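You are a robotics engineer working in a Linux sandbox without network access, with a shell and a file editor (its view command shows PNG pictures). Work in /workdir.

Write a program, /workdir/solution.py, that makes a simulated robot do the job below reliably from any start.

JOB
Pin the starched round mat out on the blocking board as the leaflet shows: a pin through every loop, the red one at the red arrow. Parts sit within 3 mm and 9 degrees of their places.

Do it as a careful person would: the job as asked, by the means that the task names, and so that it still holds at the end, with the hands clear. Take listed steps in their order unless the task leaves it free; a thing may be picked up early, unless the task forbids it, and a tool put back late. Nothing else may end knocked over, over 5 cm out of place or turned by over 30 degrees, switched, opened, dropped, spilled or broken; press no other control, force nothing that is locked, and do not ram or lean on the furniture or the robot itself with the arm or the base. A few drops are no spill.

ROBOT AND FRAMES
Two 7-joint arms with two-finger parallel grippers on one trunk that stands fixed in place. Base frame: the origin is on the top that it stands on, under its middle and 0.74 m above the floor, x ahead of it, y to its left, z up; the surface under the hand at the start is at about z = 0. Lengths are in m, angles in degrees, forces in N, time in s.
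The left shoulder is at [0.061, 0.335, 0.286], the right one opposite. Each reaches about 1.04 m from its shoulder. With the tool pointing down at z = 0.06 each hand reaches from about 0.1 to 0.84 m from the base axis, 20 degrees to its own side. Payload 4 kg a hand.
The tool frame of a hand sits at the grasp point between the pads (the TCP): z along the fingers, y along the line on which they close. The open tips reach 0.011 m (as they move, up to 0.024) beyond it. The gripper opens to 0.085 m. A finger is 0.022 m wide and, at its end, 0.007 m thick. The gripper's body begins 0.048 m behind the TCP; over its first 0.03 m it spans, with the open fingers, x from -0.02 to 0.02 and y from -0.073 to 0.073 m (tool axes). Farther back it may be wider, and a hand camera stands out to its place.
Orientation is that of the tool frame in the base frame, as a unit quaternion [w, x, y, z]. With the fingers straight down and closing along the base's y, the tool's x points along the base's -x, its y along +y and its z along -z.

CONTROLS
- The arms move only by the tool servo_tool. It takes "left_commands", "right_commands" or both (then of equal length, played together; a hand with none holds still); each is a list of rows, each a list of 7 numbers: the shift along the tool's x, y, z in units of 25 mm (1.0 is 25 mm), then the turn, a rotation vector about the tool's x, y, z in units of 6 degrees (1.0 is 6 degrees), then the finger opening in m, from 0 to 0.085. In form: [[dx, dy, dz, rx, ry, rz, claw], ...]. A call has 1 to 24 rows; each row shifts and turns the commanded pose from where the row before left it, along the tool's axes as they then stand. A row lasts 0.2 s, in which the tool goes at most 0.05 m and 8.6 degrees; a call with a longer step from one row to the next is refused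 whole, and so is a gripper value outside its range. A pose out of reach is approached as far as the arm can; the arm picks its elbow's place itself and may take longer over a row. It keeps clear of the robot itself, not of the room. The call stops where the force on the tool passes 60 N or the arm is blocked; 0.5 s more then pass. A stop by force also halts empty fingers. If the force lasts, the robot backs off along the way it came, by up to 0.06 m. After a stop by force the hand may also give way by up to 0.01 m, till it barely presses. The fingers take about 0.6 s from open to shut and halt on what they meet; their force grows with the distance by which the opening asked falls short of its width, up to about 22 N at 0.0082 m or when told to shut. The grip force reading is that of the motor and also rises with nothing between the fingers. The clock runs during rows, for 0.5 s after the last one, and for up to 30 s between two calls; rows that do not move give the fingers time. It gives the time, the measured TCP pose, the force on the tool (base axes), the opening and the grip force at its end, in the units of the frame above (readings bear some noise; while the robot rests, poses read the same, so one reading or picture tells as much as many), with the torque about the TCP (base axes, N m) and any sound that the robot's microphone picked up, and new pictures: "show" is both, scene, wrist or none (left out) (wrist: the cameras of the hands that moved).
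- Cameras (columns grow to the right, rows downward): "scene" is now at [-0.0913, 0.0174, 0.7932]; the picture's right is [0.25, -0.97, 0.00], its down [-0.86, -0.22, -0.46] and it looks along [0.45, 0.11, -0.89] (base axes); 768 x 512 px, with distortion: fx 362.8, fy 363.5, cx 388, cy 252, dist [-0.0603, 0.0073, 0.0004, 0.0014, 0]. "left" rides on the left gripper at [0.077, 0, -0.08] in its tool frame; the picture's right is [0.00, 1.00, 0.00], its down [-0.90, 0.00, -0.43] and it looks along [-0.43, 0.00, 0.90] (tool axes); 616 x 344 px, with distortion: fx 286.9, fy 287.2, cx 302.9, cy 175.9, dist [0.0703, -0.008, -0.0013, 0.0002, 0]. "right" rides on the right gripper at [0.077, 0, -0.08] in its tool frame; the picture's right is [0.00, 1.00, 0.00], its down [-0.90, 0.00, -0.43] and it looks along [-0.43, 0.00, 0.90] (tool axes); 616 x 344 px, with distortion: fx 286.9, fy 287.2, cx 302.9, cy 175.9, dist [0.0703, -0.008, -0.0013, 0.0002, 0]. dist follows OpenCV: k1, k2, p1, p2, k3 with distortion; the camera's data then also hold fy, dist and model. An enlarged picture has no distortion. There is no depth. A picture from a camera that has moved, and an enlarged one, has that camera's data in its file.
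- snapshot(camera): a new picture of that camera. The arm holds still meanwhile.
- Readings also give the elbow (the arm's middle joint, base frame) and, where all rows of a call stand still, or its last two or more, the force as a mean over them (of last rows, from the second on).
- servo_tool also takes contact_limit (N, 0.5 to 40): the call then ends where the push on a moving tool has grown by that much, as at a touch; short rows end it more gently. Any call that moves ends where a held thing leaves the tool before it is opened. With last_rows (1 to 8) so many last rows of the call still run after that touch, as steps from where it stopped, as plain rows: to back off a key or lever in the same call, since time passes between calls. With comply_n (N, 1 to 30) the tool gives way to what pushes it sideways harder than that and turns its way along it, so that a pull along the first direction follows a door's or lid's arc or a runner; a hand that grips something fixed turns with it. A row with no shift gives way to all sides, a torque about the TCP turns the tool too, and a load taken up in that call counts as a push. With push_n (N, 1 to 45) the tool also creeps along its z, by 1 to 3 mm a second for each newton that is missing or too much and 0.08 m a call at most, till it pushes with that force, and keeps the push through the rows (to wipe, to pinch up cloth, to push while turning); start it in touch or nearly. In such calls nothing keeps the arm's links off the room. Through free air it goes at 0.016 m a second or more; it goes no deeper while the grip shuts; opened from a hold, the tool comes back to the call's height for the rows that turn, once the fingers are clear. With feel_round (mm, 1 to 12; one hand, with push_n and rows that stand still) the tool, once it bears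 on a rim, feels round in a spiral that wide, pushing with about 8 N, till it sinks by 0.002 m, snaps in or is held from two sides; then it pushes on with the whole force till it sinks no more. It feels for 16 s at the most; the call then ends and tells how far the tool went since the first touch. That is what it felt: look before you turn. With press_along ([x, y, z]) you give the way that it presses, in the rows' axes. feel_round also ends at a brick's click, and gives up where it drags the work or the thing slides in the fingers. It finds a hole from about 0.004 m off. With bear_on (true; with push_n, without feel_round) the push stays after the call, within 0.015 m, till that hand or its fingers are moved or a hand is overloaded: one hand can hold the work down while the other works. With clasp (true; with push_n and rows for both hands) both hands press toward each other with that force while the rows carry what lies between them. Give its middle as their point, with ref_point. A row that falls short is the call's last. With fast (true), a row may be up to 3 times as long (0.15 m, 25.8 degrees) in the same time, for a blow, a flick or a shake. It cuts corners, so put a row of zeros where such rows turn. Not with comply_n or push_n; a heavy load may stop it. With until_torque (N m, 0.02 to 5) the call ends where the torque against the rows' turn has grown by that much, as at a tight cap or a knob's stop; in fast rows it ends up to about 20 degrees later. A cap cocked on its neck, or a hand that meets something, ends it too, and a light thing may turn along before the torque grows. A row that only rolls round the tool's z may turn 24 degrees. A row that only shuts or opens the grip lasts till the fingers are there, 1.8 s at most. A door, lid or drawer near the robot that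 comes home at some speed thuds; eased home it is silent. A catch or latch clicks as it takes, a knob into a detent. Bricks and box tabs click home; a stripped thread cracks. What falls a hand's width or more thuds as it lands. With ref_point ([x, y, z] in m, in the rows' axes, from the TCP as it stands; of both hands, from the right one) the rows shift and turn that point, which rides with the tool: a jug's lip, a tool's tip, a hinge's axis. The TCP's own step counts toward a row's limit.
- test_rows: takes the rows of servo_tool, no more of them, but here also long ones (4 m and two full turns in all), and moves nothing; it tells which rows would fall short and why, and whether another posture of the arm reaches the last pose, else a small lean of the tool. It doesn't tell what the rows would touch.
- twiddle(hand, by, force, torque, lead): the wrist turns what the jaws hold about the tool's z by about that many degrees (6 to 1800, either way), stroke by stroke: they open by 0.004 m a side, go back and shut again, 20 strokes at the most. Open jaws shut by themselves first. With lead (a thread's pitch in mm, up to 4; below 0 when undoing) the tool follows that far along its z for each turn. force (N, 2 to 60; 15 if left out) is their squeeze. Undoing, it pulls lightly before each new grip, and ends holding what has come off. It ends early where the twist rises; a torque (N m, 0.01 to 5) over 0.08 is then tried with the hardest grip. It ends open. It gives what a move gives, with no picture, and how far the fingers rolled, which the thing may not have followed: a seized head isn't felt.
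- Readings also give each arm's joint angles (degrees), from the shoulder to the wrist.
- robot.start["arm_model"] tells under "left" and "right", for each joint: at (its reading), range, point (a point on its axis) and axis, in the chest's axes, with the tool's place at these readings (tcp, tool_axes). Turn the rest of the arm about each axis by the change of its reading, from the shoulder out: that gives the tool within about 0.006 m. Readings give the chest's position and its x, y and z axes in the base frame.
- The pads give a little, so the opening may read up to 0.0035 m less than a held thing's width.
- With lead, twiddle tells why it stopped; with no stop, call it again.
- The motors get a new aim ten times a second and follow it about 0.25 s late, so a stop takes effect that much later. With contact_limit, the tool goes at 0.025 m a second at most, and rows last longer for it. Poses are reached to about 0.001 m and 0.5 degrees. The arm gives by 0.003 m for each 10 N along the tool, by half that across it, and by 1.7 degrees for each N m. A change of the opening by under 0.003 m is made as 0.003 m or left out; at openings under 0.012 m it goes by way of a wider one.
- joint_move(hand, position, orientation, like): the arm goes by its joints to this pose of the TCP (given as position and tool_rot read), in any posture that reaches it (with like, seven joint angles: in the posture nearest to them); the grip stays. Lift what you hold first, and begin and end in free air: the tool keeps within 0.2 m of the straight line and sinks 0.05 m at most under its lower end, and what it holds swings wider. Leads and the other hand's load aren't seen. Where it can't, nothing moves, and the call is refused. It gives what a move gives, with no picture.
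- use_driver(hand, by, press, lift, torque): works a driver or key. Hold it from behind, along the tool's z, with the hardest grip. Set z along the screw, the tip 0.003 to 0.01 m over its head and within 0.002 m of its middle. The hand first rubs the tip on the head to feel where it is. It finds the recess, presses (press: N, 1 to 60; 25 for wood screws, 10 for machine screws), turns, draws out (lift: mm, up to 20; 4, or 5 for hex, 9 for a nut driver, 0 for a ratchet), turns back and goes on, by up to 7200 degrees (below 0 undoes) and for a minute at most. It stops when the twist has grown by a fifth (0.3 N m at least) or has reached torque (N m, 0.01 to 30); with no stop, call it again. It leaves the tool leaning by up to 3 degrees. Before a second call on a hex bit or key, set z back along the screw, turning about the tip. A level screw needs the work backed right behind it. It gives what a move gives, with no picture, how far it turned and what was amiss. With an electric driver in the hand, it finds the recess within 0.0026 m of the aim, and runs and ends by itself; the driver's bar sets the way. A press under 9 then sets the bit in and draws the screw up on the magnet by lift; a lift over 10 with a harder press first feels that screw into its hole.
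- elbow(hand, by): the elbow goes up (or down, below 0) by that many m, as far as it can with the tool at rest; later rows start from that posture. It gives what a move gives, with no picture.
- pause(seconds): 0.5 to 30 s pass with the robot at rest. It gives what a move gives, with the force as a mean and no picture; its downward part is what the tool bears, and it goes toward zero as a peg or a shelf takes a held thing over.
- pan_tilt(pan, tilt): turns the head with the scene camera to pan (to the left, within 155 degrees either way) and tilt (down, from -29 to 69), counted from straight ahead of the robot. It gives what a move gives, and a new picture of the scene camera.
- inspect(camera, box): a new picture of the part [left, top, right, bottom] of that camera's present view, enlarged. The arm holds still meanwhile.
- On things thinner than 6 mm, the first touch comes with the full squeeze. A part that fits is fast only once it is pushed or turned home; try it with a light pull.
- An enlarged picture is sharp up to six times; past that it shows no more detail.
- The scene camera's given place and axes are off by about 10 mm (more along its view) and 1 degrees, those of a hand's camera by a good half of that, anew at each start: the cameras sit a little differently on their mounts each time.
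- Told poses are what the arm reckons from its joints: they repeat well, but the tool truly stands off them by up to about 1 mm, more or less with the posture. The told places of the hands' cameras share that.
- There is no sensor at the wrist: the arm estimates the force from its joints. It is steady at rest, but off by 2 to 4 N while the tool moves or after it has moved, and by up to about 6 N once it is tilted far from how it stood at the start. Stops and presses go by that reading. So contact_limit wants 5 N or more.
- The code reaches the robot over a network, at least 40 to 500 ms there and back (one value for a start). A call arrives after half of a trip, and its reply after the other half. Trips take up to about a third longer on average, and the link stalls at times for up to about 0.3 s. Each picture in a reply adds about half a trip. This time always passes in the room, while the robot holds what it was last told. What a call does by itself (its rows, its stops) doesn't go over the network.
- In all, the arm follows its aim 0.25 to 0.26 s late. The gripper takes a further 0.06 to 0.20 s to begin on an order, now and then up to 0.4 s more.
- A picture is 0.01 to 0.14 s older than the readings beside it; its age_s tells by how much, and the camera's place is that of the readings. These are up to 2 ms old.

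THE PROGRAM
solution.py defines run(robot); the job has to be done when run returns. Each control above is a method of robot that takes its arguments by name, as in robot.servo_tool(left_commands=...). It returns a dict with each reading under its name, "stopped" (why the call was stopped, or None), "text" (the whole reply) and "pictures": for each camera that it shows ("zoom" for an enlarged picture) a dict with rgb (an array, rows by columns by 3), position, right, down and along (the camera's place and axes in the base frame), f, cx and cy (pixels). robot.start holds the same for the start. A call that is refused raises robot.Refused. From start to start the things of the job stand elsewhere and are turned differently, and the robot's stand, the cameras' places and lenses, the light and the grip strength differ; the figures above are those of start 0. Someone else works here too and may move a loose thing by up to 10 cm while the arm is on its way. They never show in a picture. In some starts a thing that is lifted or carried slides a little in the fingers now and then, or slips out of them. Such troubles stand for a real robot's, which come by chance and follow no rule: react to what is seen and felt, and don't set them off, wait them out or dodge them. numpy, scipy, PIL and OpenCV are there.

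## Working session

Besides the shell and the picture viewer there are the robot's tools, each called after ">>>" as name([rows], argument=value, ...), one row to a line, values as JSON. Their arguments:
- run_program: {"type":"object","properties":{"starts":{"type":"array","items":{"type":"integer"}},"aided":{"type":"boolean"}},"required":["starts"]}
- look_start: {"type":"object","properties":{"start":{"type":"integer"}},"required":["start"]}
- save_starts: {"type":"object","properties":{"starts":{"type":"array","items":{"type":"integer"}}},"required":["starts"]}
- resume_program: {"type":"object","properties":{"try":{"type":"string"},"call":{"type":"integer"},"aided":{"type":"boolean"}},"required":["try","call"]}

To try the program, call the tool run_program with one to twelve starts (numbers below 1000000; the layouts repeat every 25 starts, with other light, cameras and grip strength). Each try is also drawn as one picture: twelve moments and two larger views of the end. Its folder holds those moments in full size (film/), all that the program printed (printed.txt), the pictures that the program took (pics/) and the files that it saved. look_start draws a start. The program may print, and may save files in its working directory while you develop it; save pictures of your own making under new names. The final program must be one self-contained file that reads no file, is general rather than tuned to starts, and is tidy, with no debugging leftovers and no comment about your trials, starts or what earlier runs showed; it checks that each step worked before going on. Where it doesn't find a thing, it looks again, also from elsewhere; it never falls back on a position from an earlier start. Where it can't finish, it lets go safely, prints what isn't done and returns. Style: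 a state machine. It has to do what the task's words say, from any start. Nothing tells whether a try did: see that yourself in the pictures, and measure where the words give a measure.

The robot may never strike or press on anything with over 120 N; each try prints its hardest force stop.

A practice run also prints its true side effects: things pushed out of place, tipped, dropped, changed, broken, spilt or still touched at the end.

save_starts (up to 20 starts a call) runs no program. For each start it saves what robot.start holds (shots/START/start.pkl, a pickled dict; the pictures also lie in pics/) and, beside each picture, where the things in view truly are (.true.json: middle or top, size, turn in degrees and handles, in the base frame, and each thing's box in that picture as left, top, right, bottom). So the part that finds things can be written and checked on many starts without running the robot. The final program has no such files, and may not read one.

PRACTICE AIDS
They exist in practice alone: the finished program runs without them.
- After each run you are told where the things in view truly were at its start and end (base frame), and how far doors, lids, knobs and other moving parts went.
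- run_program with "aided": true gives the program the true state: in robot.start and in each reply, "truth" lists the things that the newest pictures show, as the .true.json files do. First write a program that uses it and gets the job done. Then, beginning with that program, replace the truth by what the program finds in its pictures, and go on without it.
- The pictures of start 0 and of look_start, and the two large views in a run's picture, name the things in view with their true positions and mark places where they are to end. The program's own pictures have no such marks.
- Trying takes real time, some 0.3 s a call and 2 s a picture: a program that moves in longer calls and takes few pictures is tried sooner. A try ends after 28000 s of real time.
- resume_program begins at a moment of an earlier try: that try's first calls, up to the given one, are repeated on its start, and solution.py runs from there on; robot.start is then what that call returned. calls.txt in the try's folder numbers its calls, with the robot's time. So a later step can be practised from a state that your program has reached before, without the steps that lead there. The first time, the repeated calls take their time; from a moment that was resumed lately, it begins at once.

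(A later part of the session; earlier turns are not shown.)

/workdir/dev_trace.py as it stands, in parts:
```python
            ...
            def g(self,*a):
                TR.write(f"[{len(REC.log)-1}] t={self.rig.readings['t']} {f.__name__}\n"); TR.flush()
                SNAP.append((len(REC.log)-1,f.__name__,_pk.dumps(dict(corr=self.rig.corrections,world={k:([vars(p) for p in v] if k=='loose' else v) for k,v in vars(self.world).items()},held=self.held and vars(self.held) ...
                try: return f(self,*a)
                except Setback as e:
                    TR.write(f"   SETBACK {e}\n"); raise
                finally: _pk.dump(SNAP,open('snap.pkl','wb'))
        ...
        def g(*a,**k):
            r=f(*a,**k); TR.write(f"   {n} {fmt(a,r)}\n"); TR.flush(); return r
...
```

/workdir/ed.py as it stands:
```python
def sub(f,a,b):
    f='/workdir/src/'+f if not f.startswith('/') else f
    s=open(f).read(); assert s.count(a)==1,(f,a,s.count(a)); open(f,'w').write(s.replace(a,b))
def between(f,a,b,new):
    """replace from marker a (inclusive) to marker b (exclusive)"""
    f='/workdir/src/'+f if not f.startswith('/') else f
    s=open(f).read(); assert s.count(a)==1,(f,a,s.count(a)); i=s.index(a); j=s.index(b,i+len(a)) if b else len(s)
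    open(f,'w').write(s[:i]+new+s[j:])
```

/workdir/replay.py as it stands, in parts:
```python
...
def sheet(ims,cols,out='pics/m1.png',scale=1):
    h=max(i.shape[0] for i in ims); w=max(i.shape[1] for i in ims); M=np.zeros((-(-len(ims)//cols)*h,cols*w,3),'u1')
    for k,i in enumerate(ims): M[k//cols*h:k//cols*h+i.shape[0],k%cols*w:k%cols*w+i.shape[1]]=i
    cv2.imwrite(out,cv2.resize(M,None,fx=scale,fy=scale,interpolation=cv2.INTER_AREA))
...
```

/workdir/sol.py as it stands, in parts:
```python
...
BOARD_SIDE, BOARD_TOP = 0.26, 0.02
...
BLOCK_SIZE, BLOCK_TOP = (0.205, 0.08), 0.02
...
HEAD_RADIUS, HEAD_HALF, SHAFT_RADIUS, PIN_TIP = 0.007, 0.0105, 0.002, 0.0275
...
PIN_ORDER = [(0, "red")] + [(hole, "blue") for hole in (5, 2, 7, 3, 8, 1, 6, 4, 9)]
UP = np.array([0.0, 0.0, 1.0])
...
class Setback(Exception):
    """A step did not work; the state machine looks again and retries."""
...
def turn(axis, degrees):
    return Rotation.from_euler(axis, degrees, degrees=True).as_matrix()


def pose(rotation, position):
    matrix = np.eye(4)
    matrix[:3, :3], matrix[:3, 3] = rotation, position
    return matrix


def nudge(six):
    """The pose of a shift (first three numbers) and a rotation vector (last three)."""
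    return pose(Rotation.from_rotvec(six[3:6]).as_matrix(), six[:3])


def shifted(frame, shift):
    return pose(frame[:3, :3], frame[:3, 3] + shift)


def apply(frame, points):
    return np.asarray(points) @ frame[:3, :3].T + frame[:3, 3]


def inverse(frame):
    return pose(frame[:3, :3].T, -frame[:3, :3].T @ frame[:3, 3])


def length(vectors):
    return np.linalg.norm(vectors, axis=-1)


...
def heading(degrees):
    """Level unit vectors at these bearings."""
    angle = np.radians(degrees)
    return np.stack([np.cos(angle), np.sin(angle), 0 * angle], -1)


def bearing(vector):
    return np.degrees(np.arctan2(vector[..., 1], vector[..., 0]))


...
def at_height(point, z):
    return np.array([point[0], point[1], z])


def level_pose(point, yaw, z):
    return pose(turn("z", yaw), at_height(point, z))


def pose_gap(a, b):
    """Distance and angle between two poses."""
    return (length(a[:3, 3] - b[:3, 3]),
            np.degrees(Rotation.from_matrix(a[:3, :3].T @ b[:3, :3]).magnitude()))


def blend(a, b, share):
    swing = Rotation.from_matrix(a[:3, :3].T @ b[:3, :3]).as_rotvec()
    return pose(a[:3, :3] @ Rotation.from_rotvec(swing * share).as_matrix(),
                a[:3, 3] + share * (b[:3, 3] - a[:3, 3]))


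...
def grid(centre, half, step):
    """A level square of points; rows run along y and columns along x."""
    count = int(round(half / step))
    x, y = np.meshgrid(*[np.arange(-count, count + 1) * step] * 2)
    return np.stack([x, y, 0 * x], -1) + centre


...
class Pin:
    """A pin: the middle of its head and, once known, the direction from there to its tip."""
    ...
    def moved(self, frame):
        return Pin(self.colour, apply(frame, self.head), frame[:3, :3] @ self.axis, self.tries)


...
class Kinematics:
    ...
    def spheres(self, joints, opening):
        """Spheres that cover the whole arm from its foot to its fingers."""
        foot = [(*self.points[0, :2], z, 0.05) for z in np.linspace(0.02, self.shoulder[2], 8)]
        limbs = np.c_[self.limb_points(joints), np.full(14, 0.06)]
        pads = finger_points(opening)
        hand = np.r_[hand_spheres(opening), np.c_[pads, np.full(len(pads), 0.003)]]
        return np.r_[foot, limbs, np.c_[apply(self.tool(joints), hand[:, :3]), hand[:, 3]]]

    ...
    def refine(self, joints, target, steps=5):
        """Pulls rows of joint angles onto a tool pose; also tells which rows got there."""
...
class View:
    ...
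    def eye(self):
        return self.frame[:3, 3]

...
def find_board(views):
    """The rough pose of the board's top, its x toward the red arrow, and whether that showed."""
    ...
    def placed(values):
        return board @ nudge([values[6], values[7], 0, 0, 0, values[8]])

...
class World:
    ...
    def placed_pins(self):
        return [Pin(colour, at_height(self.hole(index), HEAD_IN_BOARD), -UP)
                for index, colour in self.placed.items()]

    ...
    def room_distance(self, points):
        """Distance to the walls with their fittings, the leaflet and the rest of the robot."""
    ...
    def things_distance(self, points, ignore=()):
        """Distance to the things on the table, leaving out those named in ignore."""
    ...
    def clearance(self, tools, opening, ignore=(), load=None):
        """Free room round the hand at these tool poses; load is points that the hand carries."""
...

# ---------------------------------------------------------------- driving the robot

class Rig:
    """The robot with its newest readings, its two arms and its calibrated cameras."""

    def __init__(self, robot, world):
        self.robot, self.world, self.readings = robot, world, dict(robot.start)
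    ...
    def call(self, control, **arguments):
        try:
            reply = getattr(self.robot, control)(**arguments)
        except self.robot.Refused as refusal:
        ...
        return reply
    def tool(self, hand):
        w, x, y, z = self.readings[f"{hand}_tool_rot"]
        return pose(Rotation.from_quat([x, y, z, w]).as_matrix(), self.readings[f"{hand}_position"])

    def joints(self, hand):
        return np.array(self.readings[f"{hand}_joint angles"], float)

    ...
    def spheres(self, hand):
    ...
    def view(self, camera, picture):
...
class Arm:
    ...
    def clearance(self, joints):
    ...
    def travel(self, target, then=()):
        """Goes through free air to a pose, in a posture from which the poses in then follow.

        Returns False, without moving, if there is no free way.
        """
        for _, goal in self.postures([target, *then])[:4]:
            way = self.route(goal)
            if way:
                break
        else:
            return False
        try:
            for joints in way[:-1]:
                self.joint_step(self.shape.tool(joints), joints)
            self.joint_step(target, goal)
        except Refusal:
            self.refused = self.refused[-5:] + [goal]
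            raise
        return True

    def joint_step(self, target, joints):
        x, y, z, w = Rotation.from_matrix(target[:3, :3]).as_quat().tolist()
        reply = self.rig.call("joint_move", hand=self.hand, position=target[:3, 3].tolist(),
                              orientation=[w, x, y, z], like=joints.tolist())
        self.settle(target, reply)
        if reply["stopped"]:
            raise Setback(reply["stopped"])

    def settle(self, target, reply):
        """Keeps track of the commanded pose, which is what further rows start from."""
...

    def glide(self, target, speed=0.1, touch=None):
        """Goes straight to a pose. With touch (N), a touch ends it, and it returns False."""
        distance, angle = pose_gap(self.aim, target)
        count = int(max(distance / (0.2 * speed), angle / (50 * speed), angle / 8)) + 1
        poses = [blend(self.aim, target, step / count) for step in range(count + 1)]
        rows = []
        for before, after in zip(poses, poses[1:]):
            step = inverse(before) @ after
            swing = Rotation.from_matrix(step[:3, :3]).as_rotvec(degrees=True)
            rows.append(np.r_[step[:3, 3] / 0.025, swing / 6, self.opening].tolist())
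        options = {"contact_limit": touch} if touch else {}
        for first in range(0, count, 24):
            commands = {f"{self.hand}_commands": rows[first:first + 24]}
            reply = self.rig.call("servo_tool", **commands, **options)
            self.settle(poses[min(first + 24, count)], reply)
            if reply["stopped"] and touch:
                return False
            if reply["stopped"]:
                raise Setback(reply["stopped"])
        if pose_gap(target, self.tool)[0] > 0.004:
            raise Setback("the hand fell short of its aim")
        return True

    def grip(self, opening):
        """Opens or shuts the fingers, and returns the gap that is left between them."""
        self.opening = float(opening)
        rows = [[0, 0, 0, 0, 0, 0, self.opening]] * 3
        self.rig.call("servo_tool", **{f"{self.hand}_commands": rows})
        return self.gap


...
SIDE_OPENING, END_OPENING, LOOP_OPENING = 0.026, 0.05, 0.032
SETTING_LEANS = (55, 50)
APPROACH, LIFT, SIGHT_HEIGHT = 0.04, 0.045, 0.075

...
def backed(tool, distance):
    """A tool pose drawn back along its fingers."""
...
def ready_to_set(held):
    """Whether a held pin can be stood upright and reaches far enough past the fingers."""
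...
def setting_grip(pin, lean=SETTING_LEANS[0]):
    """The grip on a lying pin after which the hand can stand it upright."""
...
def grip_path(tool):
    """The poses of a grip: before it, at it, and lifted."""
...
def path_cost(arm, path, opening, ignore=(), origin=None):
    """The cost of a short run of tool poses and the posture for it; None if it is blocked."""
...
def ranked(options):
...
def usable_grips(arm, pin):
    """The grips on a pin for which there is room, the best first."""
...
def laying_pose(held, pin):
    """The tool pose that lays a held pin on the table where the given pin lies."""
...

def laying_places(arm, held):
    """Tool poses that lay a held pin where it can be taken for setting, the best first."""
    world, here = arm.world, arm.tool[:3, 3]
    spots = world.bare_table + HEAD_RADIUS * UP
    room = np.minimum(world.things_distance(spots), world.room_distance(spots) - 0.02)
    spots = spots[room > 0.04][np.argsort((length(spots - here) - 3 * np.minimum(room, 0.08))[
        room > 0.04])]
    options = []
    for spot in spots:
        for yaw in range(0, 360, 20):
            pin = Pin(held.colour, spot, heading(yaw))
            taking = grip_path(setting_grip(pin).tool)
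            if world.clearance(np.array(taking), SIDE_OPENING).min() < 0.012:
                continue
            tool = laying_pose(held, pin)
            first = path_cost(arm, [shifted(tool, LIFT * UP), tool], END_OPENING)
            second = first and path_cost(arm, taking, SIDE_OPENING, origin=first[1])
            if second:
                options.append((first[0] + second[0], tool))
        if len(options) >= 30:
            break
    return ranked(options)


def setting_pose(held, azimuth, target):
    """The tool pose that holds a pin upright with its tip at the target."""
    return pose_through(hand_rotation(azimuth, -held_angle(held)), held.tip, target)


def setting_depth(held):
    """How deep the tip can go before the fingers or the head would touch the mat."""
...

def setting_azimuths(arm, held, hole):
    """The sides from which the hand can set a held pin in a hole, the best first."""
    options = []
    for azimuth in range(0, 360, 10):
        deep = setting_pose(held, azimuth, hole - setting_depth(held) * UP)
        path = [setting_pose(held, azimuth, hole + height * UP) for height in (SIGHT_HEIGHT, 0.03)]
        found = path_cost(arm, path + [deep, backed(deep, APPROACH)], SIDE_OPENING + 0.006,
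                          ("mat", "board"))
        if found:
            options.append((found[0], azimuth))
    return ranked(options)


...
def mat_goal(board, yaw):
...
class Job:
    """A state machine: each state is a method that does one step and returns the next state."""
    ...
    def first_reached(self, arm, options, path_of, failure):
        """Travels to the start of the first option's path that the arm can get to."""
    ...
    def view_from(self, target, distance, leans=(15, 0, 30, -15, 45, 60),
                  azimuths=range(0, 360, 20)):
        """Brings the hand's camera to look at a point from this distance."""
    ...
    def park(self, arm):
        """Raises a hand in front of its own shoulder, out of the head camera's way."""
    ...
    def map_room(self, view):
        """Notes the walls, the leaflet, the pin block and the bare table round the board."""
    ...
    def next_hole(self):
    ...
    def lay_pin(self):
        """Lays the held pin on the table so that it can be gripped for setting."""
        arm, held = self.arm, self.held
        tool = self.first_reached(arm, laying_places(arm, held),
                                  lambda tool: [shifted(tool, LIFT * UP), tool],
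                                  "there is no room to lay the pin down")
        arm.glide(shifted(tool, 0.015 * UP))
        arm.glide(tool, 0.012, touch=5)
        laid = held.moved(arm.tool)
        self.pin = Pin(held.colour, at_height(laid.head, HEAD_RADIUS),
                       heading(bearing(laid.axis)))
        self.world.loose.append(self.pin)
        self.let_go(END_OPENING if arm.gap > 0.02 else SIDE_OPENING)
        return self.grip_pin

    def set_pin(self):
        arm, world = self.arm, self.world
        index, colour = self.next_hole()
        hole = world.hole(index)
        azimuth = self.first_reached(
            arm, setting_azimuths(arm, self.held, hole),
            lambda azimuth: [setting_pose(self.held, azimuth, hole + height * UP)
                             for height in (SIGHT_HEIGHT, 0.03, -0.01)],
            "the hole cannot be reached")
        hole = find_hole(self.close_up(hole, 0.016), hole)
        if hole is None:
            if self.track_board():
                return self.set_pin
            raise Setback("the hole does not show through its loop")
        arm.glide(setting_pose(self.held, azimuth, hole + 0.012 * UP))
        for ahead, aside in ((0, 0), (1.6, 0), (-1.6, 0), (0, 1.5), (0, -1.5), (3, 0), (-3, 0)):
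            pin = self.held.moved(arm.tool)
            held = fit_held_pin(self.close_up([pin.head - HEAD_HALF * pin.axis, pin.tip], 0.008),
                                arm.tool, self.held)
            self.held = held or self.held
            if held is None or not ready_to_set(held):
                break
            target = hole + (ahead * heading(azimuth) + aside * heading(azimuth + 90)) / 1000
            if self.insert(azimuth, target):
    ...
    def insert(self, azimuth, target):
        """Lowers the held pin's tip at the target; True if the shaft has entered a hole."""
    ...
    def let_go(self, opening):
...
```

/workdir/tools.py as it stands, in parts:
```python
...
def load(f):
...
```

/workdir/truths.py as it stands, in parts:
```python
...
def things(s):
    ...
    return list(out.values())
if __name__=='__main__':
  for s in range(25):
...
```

>>> run_program(starts=[20,21], aided=true)

```text
start 20: the program ran to its end; ended at 424 s after 264 calls; force stops 0; side effects: none; picture: runs/010_start20/film.png
truly, at the start (base frame, m): blocking board middle [0.328, 0.361, 0.01], turned -88.0 degrees; starched round mat middle [0.327, 0.12, 0.048], turned -95.0 degrees; red blocking pin middle [0.285, 0.604, 0.024], turned 90.0 degrees; blue blocking pin middle [0.272, 0.71, 0.007], turned -125.0 degrees; blue blocking pin middle [0.234, 0.528, 0.007], turned -79.0 degrees; blue blocking pin middle [0.44, 0.71, 0.007], turned 11.0 degrees; blue blocking pin middle [0.365, 0.606, 0.024], turned 90.0 degrees; blue blocking pin middle [0.473, 0.651, 0.007], turned 144.0 degrees; blue blocking pin middle [0.447, 0.55, 0.007], turned 68.0 degrees; blue blocking pin middle [0.075, 0.612, 0.007], turned -164.0 degrees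; blue blocking pin middle [0.245, 0.604, 0.024], turned 90.0 degrees; blue blocking pin middle [0.285, 0.646, 0.024], turned 90.0 degrees; pin block middle [0.325, 0.625, 0.01], turned -90.0 degrees; wooden peg middle [0.345, -0.22, 0.058], turned 90.0 degrees; wooden peg middle [0.295, -0.22, 0.058], turned 90.0 degrees; steel spindle middle [0.4, -0.245, 0.059], turned 90.0 degrees
truly, at the end (base frame, m): blocking board middle [0.328, 0.361, 0.01], turned -88.0 degrees; starched round mat middle [0.327, 0.12, 0.048], turned -95.0 degrees; red blocking pin middle [0.613, -0.087, 0.007], turned -175.0 degrees; blue blocking pin middle [0.58, -0.048, 0.007], turned 5.0 degrees; blue blocking pin middle [0.234, 0.528, 0.007], turned -79.0 degrees; blue blocking pin middle [0.44, 0.71, 0.007], turned 11.0 degrees; blue blocking pin middle [0.399, -0.113, 0.007], turned 0.0 degrees; blue blocking pin middle [0.473, 0.651, 0.007], turned 144.0 degrees; blue blocking pin middle [0.447, 0.55, 0.007], turned 68.0 degrees; blue blocking pin middle [0.075, 0.612, 0.007], turned -164.0 degrees; blue blocking pin middle [0.483, -0.052, 0.007], turned -18.0 degrees; blue blocking pin middle [0.284, 0.644, 0.024], turned 90.0 degrees; wooden peg middle [0.295, -0.27, 0.058], turned 90.0 degrees; wooden peg middle [0.345, -0.27, 0.058], turned 90.0 degrees; wooden peg middle [0.295, -0.22, 0.058], turned 90.0 degrees; wooden peg middle [0.345, -0.22, 0.058], turned 90.0 degrees
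], -66), ([0.425, -0.055, 0.007], -85)]
    141.2 [([0.617, 0.056, 0.007], -66), ([0.425, -0.055, 0.007], -85)]
    143.0 [([0.617, 0.056, 0.007], -66), ([0.425, -0.055, 0.007], -85)]
    145.8 [([0.617, 0.056, 0.007], -66), ([0.425, -0.055, 0.007], -85)]
    150.6 [([0.617, 0.056, 0.007], -66), ([0.425, -0.055, 0.007], -85)]
   end [([0.617, 0.056, 0.007], -66), ([0.425, -0.055, 0.007], -85)]
trial 0.0 0.05 45 from [ 0.4   -0.076  0.05 ]
    188.3 [([0.399, -0.122, 0.007], 90)]
    189.5 [([0.399, -0.122, 0.007], 90)]
    190.8 [([0.399, -0.122, 0.007], 90)]
    192.8 [([0.399, -0.122, 0.007], 90)]
    194.5 [([0.399, -0.122, 0.007], 90)]
    197.3 [([0.399, -0.122, 0.007], 90)]
    202.1 [([0.399, -0.122, 0.007], 90)]
   end [([0.399, -0.122, 0.007], 90)]
trial 0.1 0.04 0 from [ 0.4   -0.076  0.04 ]
    241.2 [([0.566, -0.083, 0.007], -85)]
    242.4 [([0.612, -0.079, 0.007], -85)]
    243.7 [([0.612, -0.079, 0.007], -85)]
    245.5 [([0.612, -0.079, 0.007], -85)]
    247.3 [([0.612, -0.079, 0.007], -85)]
    250.0 [([0.612, -0.079, 0.007], -85)]
    254.8 [([0.612, -0.079, 0.007], -85)]
   end [([0.612, -0.079, 0.007], -85)]
trial 0.05 0.06 90 from [ 0.4   -0.076  0.06 ]
    296.6 [([0.535, -0.06, 0.007], 95), ([0.457, -0.063, 0.007], 22)]
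    297.9 [([0.581, -0.056, 0.007], 95), ([0.457, -0.063, 0.007], 22)]
    299.1 [([0.581, -0.056, 0.007], 95), ([0.457, -0.063, 0.007], 22)]
    300.9 [([0.581, -0.056, 0.007], 95), ([0.457, -0.063, 0.007], 22)]
    302.7 [([0.581, -0.056, 0.007], 95), ([0.457, -0.063, 0.007], 22)]
    305.6 [([0.581, -0.056, 0.007], 95), ([0.457, -0.063, 0.007], 22)]
    310.4 [([0.581, -0.056, 0.007], 95), ([0.457, -0.063, 0.007], 22)]
   end [([0.581, -0.056, 0.007], 95), ([0.457, -0.063, 0.007], 22)]
trial 0.05 0.05 45 from [ 0.4   -0.076  0.05 ]
    339.8 [([0.442, -0.04, 0.007], -98)]
    341.1 [([0.442, -0.04, 0.007], -98)]
    342.3 [([0.442, -0.04, 0.007], -98)]
    344.1 [([0.442, -0.04, 0.007], -98)]
    345.9 [([0.442, -0.04, 0.007], -98)]
    348.7 [([0.442, -0.04, 0.007], -98)]
    353.4 [([0.442, -0.04, 0.007], -98)]
   end [([0.442, -0.04, 0.007], -98)]
trial 0.1 0.06 90 from [ 0.4   -0.076  0.06 ]
    396.8 [([0.48, -0.06, 0.007], 72)]
    398.1 [([0.48, -0.06, 0.007], 72)]
    399.4 [([0.48, -0.06, 0.007], 72)]
    401.1 [([0.48, -0.06, 0.007], 72)]
    403.1 [([0.48, -0.06, 0.007], 72)]
    405.9 [([0.48, -0.06, 0.007], 72)]
    410.6 [([0.48, -0.06, 0.007], 72)]
   end [([0.48, -0.06, 0.007], 72)]
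real 384 cpu 21

start 21: the program ran to its end; ended at 407 s after 241 calls; force stops 0; side effects: none; picture: runs/010_start21/film.png
truly, at the start (base frame, m): blocking board middle [0.343, 0.352, 0.01], turned -82.0 degrees; starched round mat middle [0.364, 0.061, 0.048], turned -87.0 degrees; red blocking pin middle [0.336, 0.55, 0.024], turned 89.0 degrees; blue blocking pin middle [0.325, 0.696, 0.007], turned -24.0 degrees; blue blocking pin middle [0.376, 0.549, 0.024], turned 89.0 degrees; blue blocking pin middle [0.417, 0.589, 0.024], turned 89.0 degrees; blue blocking pin middle [0.416, 0.549, 0.024], turned 89.0 degrees; blue blocking pin middle [0.483, 0.652, 0.007], turned -70.0 degrees; blue blocking pin middle [0.502, 0.539, 0.007], turned -100.0 degrees; blue blocking pin middle [0.174, 0.601, 0.007], turned -155.0 degrees; blue blocking pin middle [0.231, 0.607, 0.007], turned -134.0 degrees; blue blocking pin middle [0.38, 0.681, 0.007], turned -78.0 degrees; pin block middle [0.376, 0.569, 0.01], turned -91.0 degrees; wooden peg middle [0.395, -0.27, 0.058], turned 90.0 degrees; wooden peg middle [0.345, -0.27, 0.058], turned 90.0 degrees
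truly, at the end (base frame, m): blocking board middle [0.343, 0.352, 0.01], turned -82.0 degrees; starched round mat middle [0.364, 0.061, 0.048], turned -87.0 degrees; red blocking pin middle [0.467, -0.1, 0.007], turned -39.0 degrees; blue blocking pin middle [0.413, -0.174, 0.007], turned -176.0 degrees; blue blocking pin middle [0.396, -0.152, 0.007], turned 4.0 degrees; blue blocking pin middle [0.517, 0.046, 0.007], turned 141.0 degrees; blue blocking pin middle [0.487, -0.157, 0.007], turned -124.0 degrees; blue blocking pin middle [0.483, 0.652, 0.007], turned -70.0 degrees; blue blocking pin middle [0.502, 0.539, 0.007], turned -100.0 degrees; blue blocking pin middle [0.174, 0.601, 0.007], turned -155.0 degrees; blue blocking pin middle [0.231, 0.607, 0.007], turned -134.0 degrees; blue blocking pin middle [0.38, 0.681, 0.007], turned -78.0 degrees; wooden peg middle [0.345, -0.32, 0.058], turned 90.0 degrees; wooden peg middle [0.345, -0.27, 0.058], turned 90.0 degrees; wooden peg middle [0.395, -0.32, 0.058], turned 90.0 degrees; wooden peg middle [0.395, -0.27, 0.058], turned 90.0 degrees
94, 0.007], -138)]
    94.9 [([0.433, -0.094, 0.007], -138)]
    96.8 [([0.433, -0.094, 0.007], -138)]
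    98.8 [([0.433, -0.094, 0.007], -138)]
    101.8 [([0.433, -0.094, 0.007], -138)]
    106.8 [([0.433, -0.094, 0.007], -138)]
   end [([0.433, -0.094, 0.007], -138)]
trial 0.05 0.04 0 from [ 0.4   -0.124  0.04 ]
    132.9 [([0.425, -0.135, 0.007], -88)]
    134.4 [([0.425, -0.135, 0.007], -88)]
    135.8 [([0.425, -0.135, 0.007], -88)]
    137.8 [([0.425, -0.135, 0.007], -88)]
    139.8 [([0.425, -0.135, 0.007], -88)]
    142.8 [([0.425, -0.135, 0.007], -88)]
    147.7 [([0.425, -0.135, 0.007], -88)]
   end [([0.425, -0.135, 0.007], -88)]
trial 0.0 0.05 45 from [ 0.4   -0.124  0.05 ]
    185.4 [([0.399, -0.16, 0.007], 94)]
    186.9 [([0.399, -0.16, 0.007], 94)]
    188.4 [([0.399, -0.16, 0.007], 94)]
    190.4 [([0.399, -0.16, 0.007], 94)]
    192.3 [([0.399, -0.16, 0.007], 94)]
    195.3 [([0.399, -0.16, 0.007], 94)]
    200.3 [([0.399, -0.16, 0.007], 94)]
   end [([0.399, -0.16, 0.007], 94)]
trial 0.1 0.04 0 from [ 0.4   -0.124  0.04 ]
    239.6 [([0.464, -0.112, 0.007], 68)]
    241.0 [([0.464, -0.112, 0.007], 68)]
    242.5 [([0.464, -0.112, 0.007], 68)]
    244.5 [([0.464, -0.112, 0.007], 68)]
    246.5 [([0.464, -0.112, 0.007], 68)]
    249.5 [([0.464, -0.112, 0.007], 68)]
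    254.4 [([0.464, -0.112, 0.007], 68)]
   end [([0.464, -0.112, 0.007], 68)]
setback stopped (left hand): the held thing left the tool; the commanded pose is now the measured one
trial 0.05 0.05 45 from [ 0.4   -0.124  0.05 ]
    329.4 [([0.446, -0.154, 0.007], -108)]
    330.8 [([0.446, -0.154, 0.007], -108)]
    332.3 [([0.446, -0.154, 0.007], -108)]
    334.3 [([0.446, -0.154, 0.007], -108)]
    336.2 [([0.446, -0.154, 0.007], -108)]
    339.2 [([0.446, -0.154, 0.007], -108)]
    344.2 [([0.446, -0.154, 0.007], -108)]
   end [([0.446, -0.154, 0.007], -108)]
trial 0.1 0.06 90 from [ 0.4   -0.124  0.06 ]
    383.1 [([0.462, -0.107, 0.007], 51), ([0.48, -0.152, 0.007], -34)]
    384.5 [([0.462, -0.107, 0.007], 51), ([0.48, -0.152, 0.007], -34)]
    386.0 [([0.462, -0.107, 0.007], 51), ([0.48, -0.152, 0.007], -34)]
    388.0 [([0.462, -0.107, 0.007], 51), ([0.48, -0.152, 0.007], -34)]
    390.0 [([0.462, -0.107, 0.007], 51), ([0.48, -0.152, 0.007], -34)]
    393.0 [([0.462, -0.107, 0.007], 51), ([0.48, -0.152, 0.007], -34)]
    398.0 [([0.462, -0.107, 0.007], 51), ([0.48, -0.152, 0.007], -34)]
   end [([0.462, -0.107, 0.007], 51), ([0.48, -0.152, 0.007], -34)]
real 364 cpu 17
```

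```bash
cd /workdir; for s in 20 21; do grep -E "trial|end|setback|none" runs/010_start$s/printed.txt; python3 - <<E
import pickle
L=pickle.load(open('runs/010_start$s/log.pkl','rb'))
hold=None
for i,(n,kw,r) in enumerate(L):
    if isinstance(r,str): print(i,r); continue
    if r.get('stopped'): print(i,r['t'],r['stopped'])
    for l in r.get('text','').split('\n'):
        if 'sound' in l.lower() or 'thud' in l or 'click' in l: print(i,l)
E
done
```

```text
trial 0.02 0.04 0 from [ 0.4   -0.076  0.04 ]
   end [([0.418, -0.071, 0.007], 95)]
trial 0.0 0.05 90 from [ 0.4   -0.076  0.05 ]
   end [([0.357, -0.047, 0.007], -32)]
trial 0.05 0.04 0 from [ 0.4   -0.076  0.04 ]
   end [([0.617, 0.056, 0.007], -66), ([0.425, -0.055, 0.007], -85)]
trial 0.0 0.05 45 from [ 0.4   -0.076  0.05 ]
   end [([0.399, -0.122, 0.007], 90)]
trial 0.1 0.04 0 from [ 0.4   -0.076  0.04 ]
   end [([0.612, -0.079, 0.007], -85)]
trial 0.05 0.06 90 from [ 0.4   -0.076  0.06 ]
   end [([0.581, -0.056, 0.007], 95), ([0.457, -0.063, 0.007], 22)]
trial 0.05 0.05 45 from [ 0.4   -0.076  0.05 ]
   end [([0.442, -0.04, 0.007], -98)]
trial 0.1 0.06 90 from [ 0.4   -0.076  0.06 ]
   end [([0.48, -0.06, 0.007], 72)]
trial 0.02 0.04 0 from [ 0.4   -0.124  0.04 ]
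   end [([0.412, -0.164, 0.007], -88)]
trial 0.0 0.05 90 from [ 0.4   -0.124  0.05 ]
   end [([0.433, -0.094, 0.007], -138)]
trial 0.05 0.04 0 from [ 0.4   -0.124  0.04 ]
   end [([0.425, -0.135, 0.007], -88)]
trial 0.0 0.05 45 from [ 0.4   -0.124  0.05 ]
   end [([0.399, -0.16, 0.007], 94)]
trial 0.1 0.04 0 from [ 0.4   -0.124  0.04 ]
   end [([0.464, -0.112, 0.007], 68)]
setback stopped (left hand): the held thing left the tool; the commanded pose is now the measured one
trial 0.05 0.05 45 from [ 0.4   -0.124  0.05 ]
   end [([0.446, -0.154, 0.007], -108)]
trial 0.1 0.06 90 from [ 0.4   -0.124  0.06 ]
   end [([0.462, -0.107, 0.007], 51), ([0.48, -0.152, 0.007], -34)]
174 295.1 stopped (left hand): the held thing left the tool; the commanded pose is now the measured one
```

```bash
cd /workdir && python3 - <<'E'
from ed import *
between('70_arm.py','''        try:
            for joints in way[:-1]:''','''    def joint_step(''','''        step = self.joint_step if self.load is None else self.carrying_step
        try:
            for joints in way[:-1]:
                step(self.shape.tool(joints), joints)
            step(target, goal)
        except Refusal:
            self.refused = self.refused[-5:] + [goal]
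            raise
        return True

    def carrying_step(self, target, joints):
        """Takes the same way as joint_step, but gently."""
        start = self.joints
        way = np.linspace(start, joints, 11)
        if abs(way[:, 5]).min() > 15:
            tools = self.shape.tool(way) @ pose(np.eye(3), self.load[0, :3])
            distance, angle = 10 * np.max(list(map(pose_gap, tools, tools[1:])), 0)
            count = int(max(distance / (ROW_TIME * CARRYING_SPEED), angle / 6)) + 1
            self.follow([*self.shape.tool(np.linspace(start, joints, count + 1))[1:-1], target])
            if abs(self.joints - joints).max() < 12:
                return
        self.joint_step(target, joints)

''')
between('70_arm.py','''    def glide(self''','''    def grip(self''','''    def glide(self, target, speed=0.1, touch=None):
        """Goes straight to a pose. With touch (N), a touch ends it, and it returns False."""
        distance, angle = pose_gap(self.aim, target)
        count = int(max(distance / (ROW_TIME * speed), angle / (50 * speed), angle / 8)) + 1
        return self.follow([blend(self.aim, target, (step + 1) / count) for step in range(count)],
                           touch)

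    def follow(self, poses, touch=None):
        """Passes through poses, one for each row of the servo."""
        options = {"contact_limit": touch} if touch else {}
        for first in range(0, len(poses), 24):
            stretch, rows = poses[first:first + 24], []
            for before, after in zip([self.aim, *stretch], stretch):
                step = inverse(before) @ after
                swing = Rotation.from_matrix(step[:3, :3]).as_rotvec(degrees=True)
                rows.append(np.r_[step[:3, 3] / 0.025, swing / 6, self.opening].tolist())
            reply = self.rig.call("servo_tool", **{f"{self.hand}_commands": rows}, **options)
            self.settle(stretch[-1], reply)
            if reply["stopped"] and touch:
                return False
            if reply["stopped"] or pose_gap(stretch[-1], self.tool)[0] > 0.004:
                raise Setback(reply["stopped"] or "the hand fell short of its aim")
        return True

''')
sub('70_arm.py','''driving the robot

''','''driving the robot

ROW_TIME, CARRYING_SPEED = 0.2, 0.055


''')
# plans
sub('75_plans.py','APPROACH, LIFT, SIGHT_HEIGHT = 0.04, 0.045, 0.075','APPROACH, LIFT = 0.04, 0.04')
sub('75_plans.py','''        path = [setting_pose(held, azimuth, hole + height * UP) for height in (SIGHT_HEIGHT, 0.03)]
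        found = path_cost(arm, path + [deep, backed(deep, APPROACH)], SIDE_OPENING + 0.006,
                          ("mat", "board"))''','''        found = path_cost(arm, setting_path(held, azimuth, hole), SIDE_OPENING + 0.006,
                          ("mat", "board"))''')
sub('75_plans.py','''        deep = setting_pose(held, azimuth, hole - setting_depth(held) * UP)
''','')
sub('75_plans.py','''def setting_azimuths(''','''def setting_path(held, azimuth, hole):
    """The poses of setting a pin: in sight of the hole, over it, in it, and drawn back."""
    sight, over, deep = [setting_pose(held, azimuth, hole + height * UP - back * heading(azimuth))
                         for height, back in ((0.038, 0.04), (0.03, 0), (-setting_depth(held), 0))]
    return [sight, over, deep, backed(deep, APPROACH)]


def setting_azimuths(''')
sub('80_job.py','''        azimuth = self.first_reached(
            arm, setting_azimuths(arm, self.held, hole),
            lambda azimuth: [setting_pose(self.held, azimuth, hole + height * UP)
                             for height in (SIGHT_HEIGHT, 0.03, -0.01)],
            "the hole cannot be reached")''','''        azimuth = self.first_reached(arm, setting_azimuths(arm, self.held, hole),
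                                     lambda azimuth: setting_path(self.held, azimuth, hole),
                                     "the hole cannot be reached")''')
sub('80_job.py','''        arm.glide(setting_pose(self.held, azimuth, hole + 0.012 * UP))
''','''        for height in (0.03, 0.012):
            arm.glide(setting_pose(self.held, azimuth, hole + height * UP), CARRYING_SPEED)
''')
E
cat > plansim.py <<'E'
import sys,pickle,time,numpy as np
from sol import *
from truths import things
class FR:
    class Refused(Exception): pass
    def __init__(s,st): s.start=st; s.t=0; s.carry=0; s.hi=0; s.nj=0
    def rep(s,h,q,T):
        x,y,z,w=Rotation.from_matrix(T[:3,:3]).as_quat()
        return {h+'_position':T[:3,3],h+'_tool_rot':[w,x,y,z],h+'_joint angles':q,'stopped':None}
    def joint_move(s,hand,position,orientation,like):
        w,x,y,z=orientation; T=pose(Rotation.from_quat([x,y,z,w]).as_matrix(),position)
        s.t+=1+abs(np.array(like)-s.rig.joints(hand)).max()/22
        if s.job.arm.load is not None: s.nj+=1
        return s.rep(hand,like,T)
    def servo_tool(s,left_commands,contact_limit=None):
        T=s.rig.tool('left'); q=s.rig.joints('left')
        for r in left_commands:
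            assert length(np.array(r[:3]))<2 and length(np.array(r[3:6]))<8.6/6
            T=T@nudge(np.r_[np.array(r[:3])*.025,np.radians(r[3:6])*6]); q=s.rig.shapes['left'].refine([q],T,3)[0][0]
            if s.job.arm.load is not None: s.carry+=length(np.array(r[:3]))*.025; s.hi=max(s.hi,T[2,3])
        s.t+=.8+.2*len(left_commands)
        return dict(s.rep('left',q,T),left_finger_gap=max(r[6],s.width))
def setup(st):
    d=pickle.load(open(f'shots/{st}/start.pkl','rb')); r=FR(d); r.width=0; j=Job(r); r.rig=j.rig; r.job=j; w=j.world
    T=things(st); g=lambda n:[t for t in T if n in t['name']][0]
    w.board=level_pose(g('board')['centre'],g('board')['yaw']+90,.02)
    v=j.rig.view('scene',j.rig.lenses['scene'])
    b,_=find_board([v]); b=min((b@pose(turn('z',90*k),0) for k in range(4)),key=lambda s:pose_gap(s,w.board)[1])
    v.frame=w.board@inverse(b)@v.frame
    j.map_room(v)
    spots=apply(w.board,grid(-BOARD_TOP*UP,0.4,0.02)).reshape(-1,3)
    w.bare_table=spots[(spots@w.walls[0][0]>w.walls[0][1]-0.7)&(length(spots-[.061,.335,0])>.1)&(length(spots-[.061,-.335,0])>.1)]
    try: w.block=level_pose(g('pin block')['centre'],g('pin block')['yaw']+90,.02)
    except IndexError: pass
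    w.stand=np.array(g('mat')['centre']); w.mat=mat_goal(w.board,0)
    for t in T:
        if 'blocking pin' in t['name']:
            ax=-UP if t['tilt']<45 else heading(t['yaw']+90.)
            w.loose.append(Pin(t['name'].split()[0],np.array(t['centre'])-0.0085*ax,ax))
    w.other_arm=j.rig.spheres('left'); j.park(j.idle); w.other_arm=j.rig.spheres('right'); j.park(j.arm)
    return j,r
def sim(st):
    c0=time.process_time(); j,r=setup(st); w=j.world; arm=j.arm; out=[]
    arm.grip(SIDE_OPENING)
    for index,colour in PIN_ORDER:
      pins=sorted([p for p in w.loose if p.colour==colour],key=lambda p:(p.tries,length(p.head-w.board[:3,3])))
      if not pins: continue
      pin=pins[0]; s=''; c=r.carry; r.hi=0
      try:
        j.view_from(pin.head,0.19)
        for k in range(3):
            grip=j.first_reached(arm,usable_grips(arm,pin),lambda g:grip_path(g.tool),'nogrip')
            arm.glide(grip.tool); held=pin.moved(inverse(grip.tool)); r.width=grip.width; arm.grip(0); w.loose.remove(pin)
            arm.load=np.array([[*held.head,0.012],[*held.tip,0.003]]); arm.glide(shifted(arm.aim,LIFT*UP))
            if ready_to_set(held): s+='S' if pin.axis[2]<-.9 else 'D'; break
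            s+='e' if grip.width>.02 else 'v'
            tool=j.first_reached(arm,laying_places(arm,held,w.hole(index)),lambda t:[shifted(t,LIFT*UP),t],'nolay')
            arm.glide(tool); l=held.moved(tool); pin=Pin(colour,at_height(l.head,HEAD_RADIUS),heading(bearing(l.axis))); w.loose.append(pin); r.width=0; j.let_go(SIDE_OPENING)
            if len(sys.argv)>1: s+=str(pin.head[:2].round(2))
        hole=w.hole(index)
        az=j.first_reached(arm,setting_azimuths(arm,held,hole),lambda a:setting_path(held,a,hole),'noset')
        for p in setting_path(held,az,hole)[1:3]: arm.glide(p)
        w.placed[index]=colour; r.width=0; j.let_go(SIDE_OPENING)
      except Setback as e:
        s+='!'+str(e)+str(pin.head.round(3)); pin.tries+=1; arm.load=None; r.width=0; arm.grip(SIDE_OPENING)
      out.append(f'{s}{100*(r.carry-c):.0f}/{100*r.hi:.0f}')
    return f"{st} t{r.t:.0f} cpu{time.process_time()-c0:.0f} carry{r.carry:.1f} nj{r.nj} "+' '.join(out)
if __name__=='__main__':
    from multiprocessing import Pool
    for l in Pool(8).imap(sim,[int(a) for a in sys.argv[1:]] or range(25)): print(l,flush=True)
E
python3 - <<'E'
from ed import *
between('75_plans.py','def laying_places(','def setting_pose(','''def laying_places(arm, held, hole):
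    """Tool poses that lay a held pin where it can be taken for setting, the best first."""
    world, spots = arm.world, arm.world.bare_table + HEAD_RADIUS * UP
    room = np.minimum(world.things_distance(spots), world.room_distance(spots) - 0.02)
    costs = (8 * length(spots - arm.tool[:3, 3]) + 5 * length(spots - hole)
             - 30 * np.minimum(room, 0.055))
    options = []
    for index in np.argsort(costs + 100 * (room < 0.028))[:np.sum(room >= 0.028)]:
        if options and costs[index] + 1.2 > min(cost for cost, _ in options) and len(options) > 5:
            break
        pins = [Pin(held.colour, spots[index], axis) for axis in heading(np.arange(0, 360, 20.0))]
        takings = np.array([grip_path(setting_grip(pin).tool) for pin in pins])
        free = np.minimum(world.clearance(takings, SIDE_OPENING).min(1),
                          world.things_distance(np.array([pin.tip for pin in pins]))) > 0.01
        for pin, taking in itertools.compress(zip(pins, takings), free):
            tool = laying_pose(held, pin)
            first = path_cost(arm, [shifted(tool, LIFT * UP), tool], release_opening(held) + 0.006)
            second = first and path_cost(arm, taking, SIDE_OPENING, origin=first[1])
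            if second:
                options.append((costs[index] + first[0] + second[0], tool))
    return ranked(options)


def release_opening(held):
    return END_OPENING if abs(held.axis[1]) > 0.5 else SIDE_OPENING


''')
sub('80_job.py','laying_places(arm, held),','laying_places(arm, held, self.world.hole(self.next_hole()[0])),')
sub('80_job.py','self.let_go(END_OPENING if arm.gap > 0.02 else SIDE_OPENING)','self.let_go(release_opening(held))')
E
./build.sh dev_rec.py dev_trace.py; nproc; export OMP_NUM_THREADS=1 OPENBLAS_NUM_THREADS=1; time python3 plansim.py
```

```text
2
0 t589 cpu50 carry6.4 nj23 vD71/10 D24/10 vD86/10 vD78/13 S33/10 S46/13 vD86/14 D70/13 D46/10 eD101/14
1 t582 cpu45 carry7.6 nj26 vD119/12 D36/10 vD81/10 S25/10 S47/10 S37/10 vD145/14 D43/13 vD76/11 vD152/15
2 t565 cpu54 carry6.9 nj17 vvD115/12 vD147/19 S21/10 S43/13 S27/10 S47/12 D42/12 S55/15 vD139/14 D58/12
3 t552 cpu55 carry6.5 nj22 S34/10 vvv!noset[0.128 0.156 0.007]55/10 !nogrip[0.404 0.321 0.007]0/0 S41/10 eD97/17 D55/13 vD102/11 D51/11 eD114/17 vD101/11
4 t442 cpu49 carry4.3 nj9 S38/12 eD91/13 vvv!noset[0.119 0.164 0.007]32/8 S41/10 S26/10 S51/13 S31/10 D34/13 D38/10 D49/10
5 t511 cpu36 carry4.6 nj18 S34/10 D33/10 S44/10 S24/10 eD56/10 S31/10 eD72/12 eD106/19 vD57/12
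6 t516 cpu65 carry4.7 nj18 D33/10 !nogrip[0.421 0.274 0.007]0/0 eD59/10 S47/13 vD74/17 S46/10 S33/10 vD58/19 eD45/10 vD79/12
7 t457 cpu42 carry5.0 nj16 vD91/22 eD87/11 S28/10 D44/11 !nogrip[0.467 0.618 0.007]0/0 !nogrip[0.455 0.636 0.007]0/0 vD73/14 vD94/20 vD85/15 !nogrip[0.467 0.618 0.007]0/0
8 t634 cpu82 carry5.9 nj26 vD70/10 vD92/21 vvv!noset[-0.005 -0.164  0.007]52/11 S26/10 D51/11 S29/10 vD54/10 vD71/11 eD98/11 D49/16
9 t561 cpu68 carry6.3 nj21 S35/10 vD134/14 vD97/12 S45/10 eD38/10 S55/11 D35/10 D40/14 vD79/13 vvv!noset[0.108 0.152 0.007]69/10
10 t582 cpu75 carry5.5 nj23 S37/12 S38/10 S23/10 S43/10 vD65/10 vD74/18 vvv!noset[0.11  0.157 0.007]56/11 vD132/21 D36/10 vD51/14
11 t570 cpu40 carry5.0 nj26 D33/10 S!noset[0.389 0.526 0.032]4/9 D31/10 S51/12 S34/10 D51/12 vD61/10 eD84/14 eD59/10 vD93/12
12 t553 cpu69 carry5.5 nj23 S25/10 vD75/10 D28/10 D52/12 S44/12 D47/10 eD135/13 D41/12 vvv!noset[0.058 0.129 0.007]63/8 eD34/10
13 t672 cpu50 carry7.3 nj36 D33/10 eD77/10 S23/10 vD92/10 D30/10 S46/11 vD135/23 vD111/34 eD108/11 eD76/12
14 t653 cpu68 carry7.9 nj18 eD92/12 vD73/10 S22/10 S48/10 S30/10 vvD98/11 vD104/14 vD85/11 eD133/17 vD111/19
15 t660 cpu75 carry7.3 nj19 D40/10 vD56/10 eD110/12 S47/12 S29/10 S48/11 vD134/21 vvv!noset[0.135 0.154 0.007]62/9 vD96/11 eD105/11
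16 t539 cpu53 carry7.4 nj20 S36/10 vD144/17 vD133/15 S45/13 S30/10 eD89/11 vD93/29 vD167/15
Still running in the background as job /tmp/bash_jobs.1000/96f564b6c48f (pid 2279).
```

```bash
cd /workdir && sleep 120; tail -n 9 /tmp/bash_jobs.1000/96f564b6c48f/stdout; cat > topdown.py <<'E'
from sol import *
def draw(w,c=(0.33,0.38),half=0.2,px=400,extra=()):
    im=np.full((px,px,3),230,'u1'); k=px/2/half
    P=lambda p:tuple(int(v) for v in (px/2-(p[1]-c[1])*k,px/2-(p[0]-c[0])*k))
    for fr,sz,col in ((w.board,(.26,.26),(100,180,220)),(w.block,BLOCK_SIZE,(40,70,130))):
        if fr is not None: cv2.fillPoly(im,[np.array([P(apply(fr,[a*sz[0]/2,b*sz[1]/2,0])) for a,b in ((1,1),(1,-1),(-1,-1),(-1,1))])],col)
    for n,d in w.walls: t=np.cross(n,UP); cv2.line(im,P(n*d+t),P(n*d-t),(0,0,0),2)
    cv2.line(im,P(apply(w.leaflet,[0,.21,0])),P(apply(w.leaflet,[0,-.21,0])),(0,120,0),2)
    cv2.circle(im,P([.061,.335]),int(.046*k),(90,90,90),-1)
    for p in w.loose+w.placed_pins():
        col=(200,0,0) if p.colour=='blue' else (0,0,220)
        if p.axis is None or abs(p.axis[2])>.9: cv2.circle(im,P(p.head),int(.007*k),col,-1); continue
        s=np.cross(p.axis,UP); cv2.line(im,P(p.head),P(p.tip),(90,90,90),max(1,int(.004*k)))
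        cv2.fillPoly(im,[np.array([P(p.head+a*.0105*p.axis+b*.007*s) for a,b in ((1,1),(1,-1),(-1,-1),(-1,1))])],col)
    for p in extra: cv2.circle(im,P(p),1,(0,160,0),-1)
    return im
E
cat > /tmp/a.py <<'E'
import sys; sys.path.insert(0,'/workdir')
from plansim import *
from topdown import draw
from replay import sheet
ims=[]
for s in (3,6,7):
    j,r=setup(s); w=j.world; ims.append(draw(w,w.block[:2,3],0.16,420))
sheet(ims,3)
E
python3 /tmp/a.py
```

```text
16 t539 cpu53 carry7.4 nj20 S36/10 vD144/17 vD133/15 S45/13 S30/10 eD89/11 vD93/29 vD167/15
17 t576 cpu43 carry5.9 nj24 eD47/10 vD78/10 D29/10 vD103/16 vD79/17 vD54/11 S34/10 vD105/28 !nogrip[0.433 0.429 0.007]0/0 D55/17
18 t556 cpu31 carry6.2 nj18 S39/10 D28/10 vD126/15 S47/12 D29/10 S57/17 S33/10 vD106/11 vD94/11 D61/12
19 t536 cpu32 carry5.6 nj21 S38/12 vD88/12 S21/10 S42/13 S26/10 S45/10 D49/12 vD102/12 eD56/10 vD91/13
20 t565 cpu33 carry5.6 nj24 S37/10 vD74/12 vD67/18 S52/11 S28/10 S51/12 vD60/25 D58/11 vD62/10 vD76/10
21 t633 cpu39 carry6.1 nj29 S30/10 S!noset[0.376 0.549 0.032]4/9 S25/10 vD113/13 S34/10 vD94/12 vD54/10 D33/11 eD121/26 vD98/12
22 t607 cpu73 carry6.1 nj23 S40/12 vD163/14 S23/10 S45/10 vvv!noset[0.119 0.156 0.007]50/8 D18/10 D40/10 vD35/10 vD109/24 eD83/10
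23 t578 cpu48 carry6.9 nj15 S40/10 vD122/11 S23/10 S44/10 !nogrip[0.493 0.359 0.007]0/0 vD100/10 vD95/11 eD74/11 D60/13 vD135/18
24 t500 cpu89 carry5.1 nj15 S38/11 vD87/10 S24/10 S47/12 S33/10 vvv!noset[0.099 0.158 0.007]52/10 S35/12 vD70/12 vvv!noset[0.107 0.218 0.007]97/8 vvv!noset[0.119 0.156 0.007]26/7
```

View /workdir/pics/m1.png

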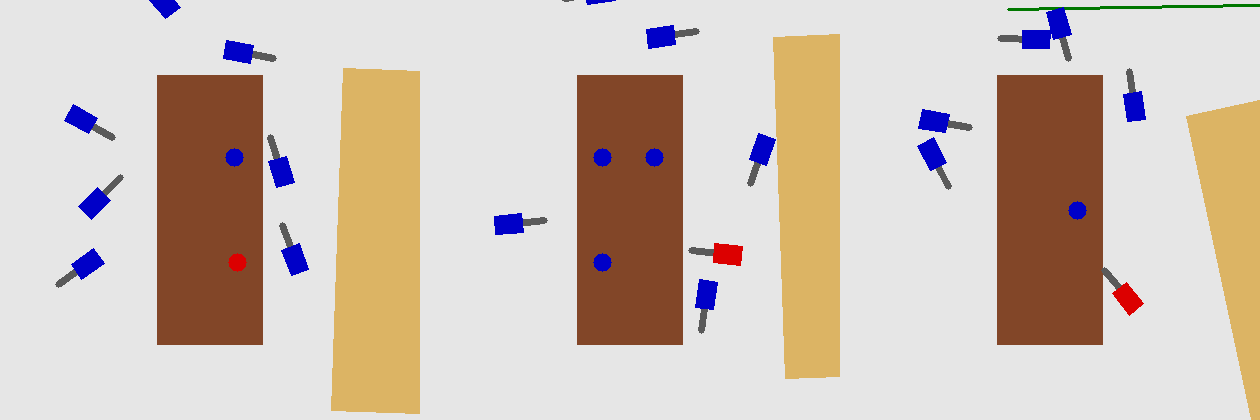

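```bash
cd /workdir && cat > /tmp/a.py <<'E'
import sys; sys.path.insert(0,'/workdir')
from plansim import *
from topdown import draw
from replay import sheet
ims=[]
for s in (7,17,23):
    j,r=setup(s); w=j.world; ims.append(draw(w,w.block[:2,3],0.18,400))
    t=[t for t in things(s) if t['name']=='leaflet'][0]; print(s,t['centre'],t['yaw'],t['size'],w.leaflet[:2,3],bearing(w.leaflet[:3,0]),w.walls[0])
for c in ('left','right'): ims.append(cv2.resize(cv2.imread(f'shots/7/pics/000_{c}.png'),(400,224)))
ims.append(cv2.resize(cv2.imread('shots/7/pics/000_scene.png')[110:210,210:330],(400,333),interpolation=cv2.INTER_CUBIC))
sheet(ims,3)
E
python3 /tmp/a.py
```

```text
7 [0.579, 0.443, 0.133] -89.0 [0.42, 0.193, 0.265] [0.48180118 0.44670873] 1.0 (array([0.99996192, 0.00872654, 0.        ]), np.float64(0.6950000000000017))
17 [0.64, 0.111, 0.133] -91.0 [0.42, 0.193, 0.265] [0.55216106 0.11656351] 0.0 (array([0.99996192, 0.00872654, 0.        ]), np.float64(0.757000000000002))
23 [0.639, 0.15, 0.133] -90.0 [0.42, 0.193, 0.265] [0.547 0.152] 0.0 (array([1., 0., 0.]), np.float64(0.7470000000000022))
```

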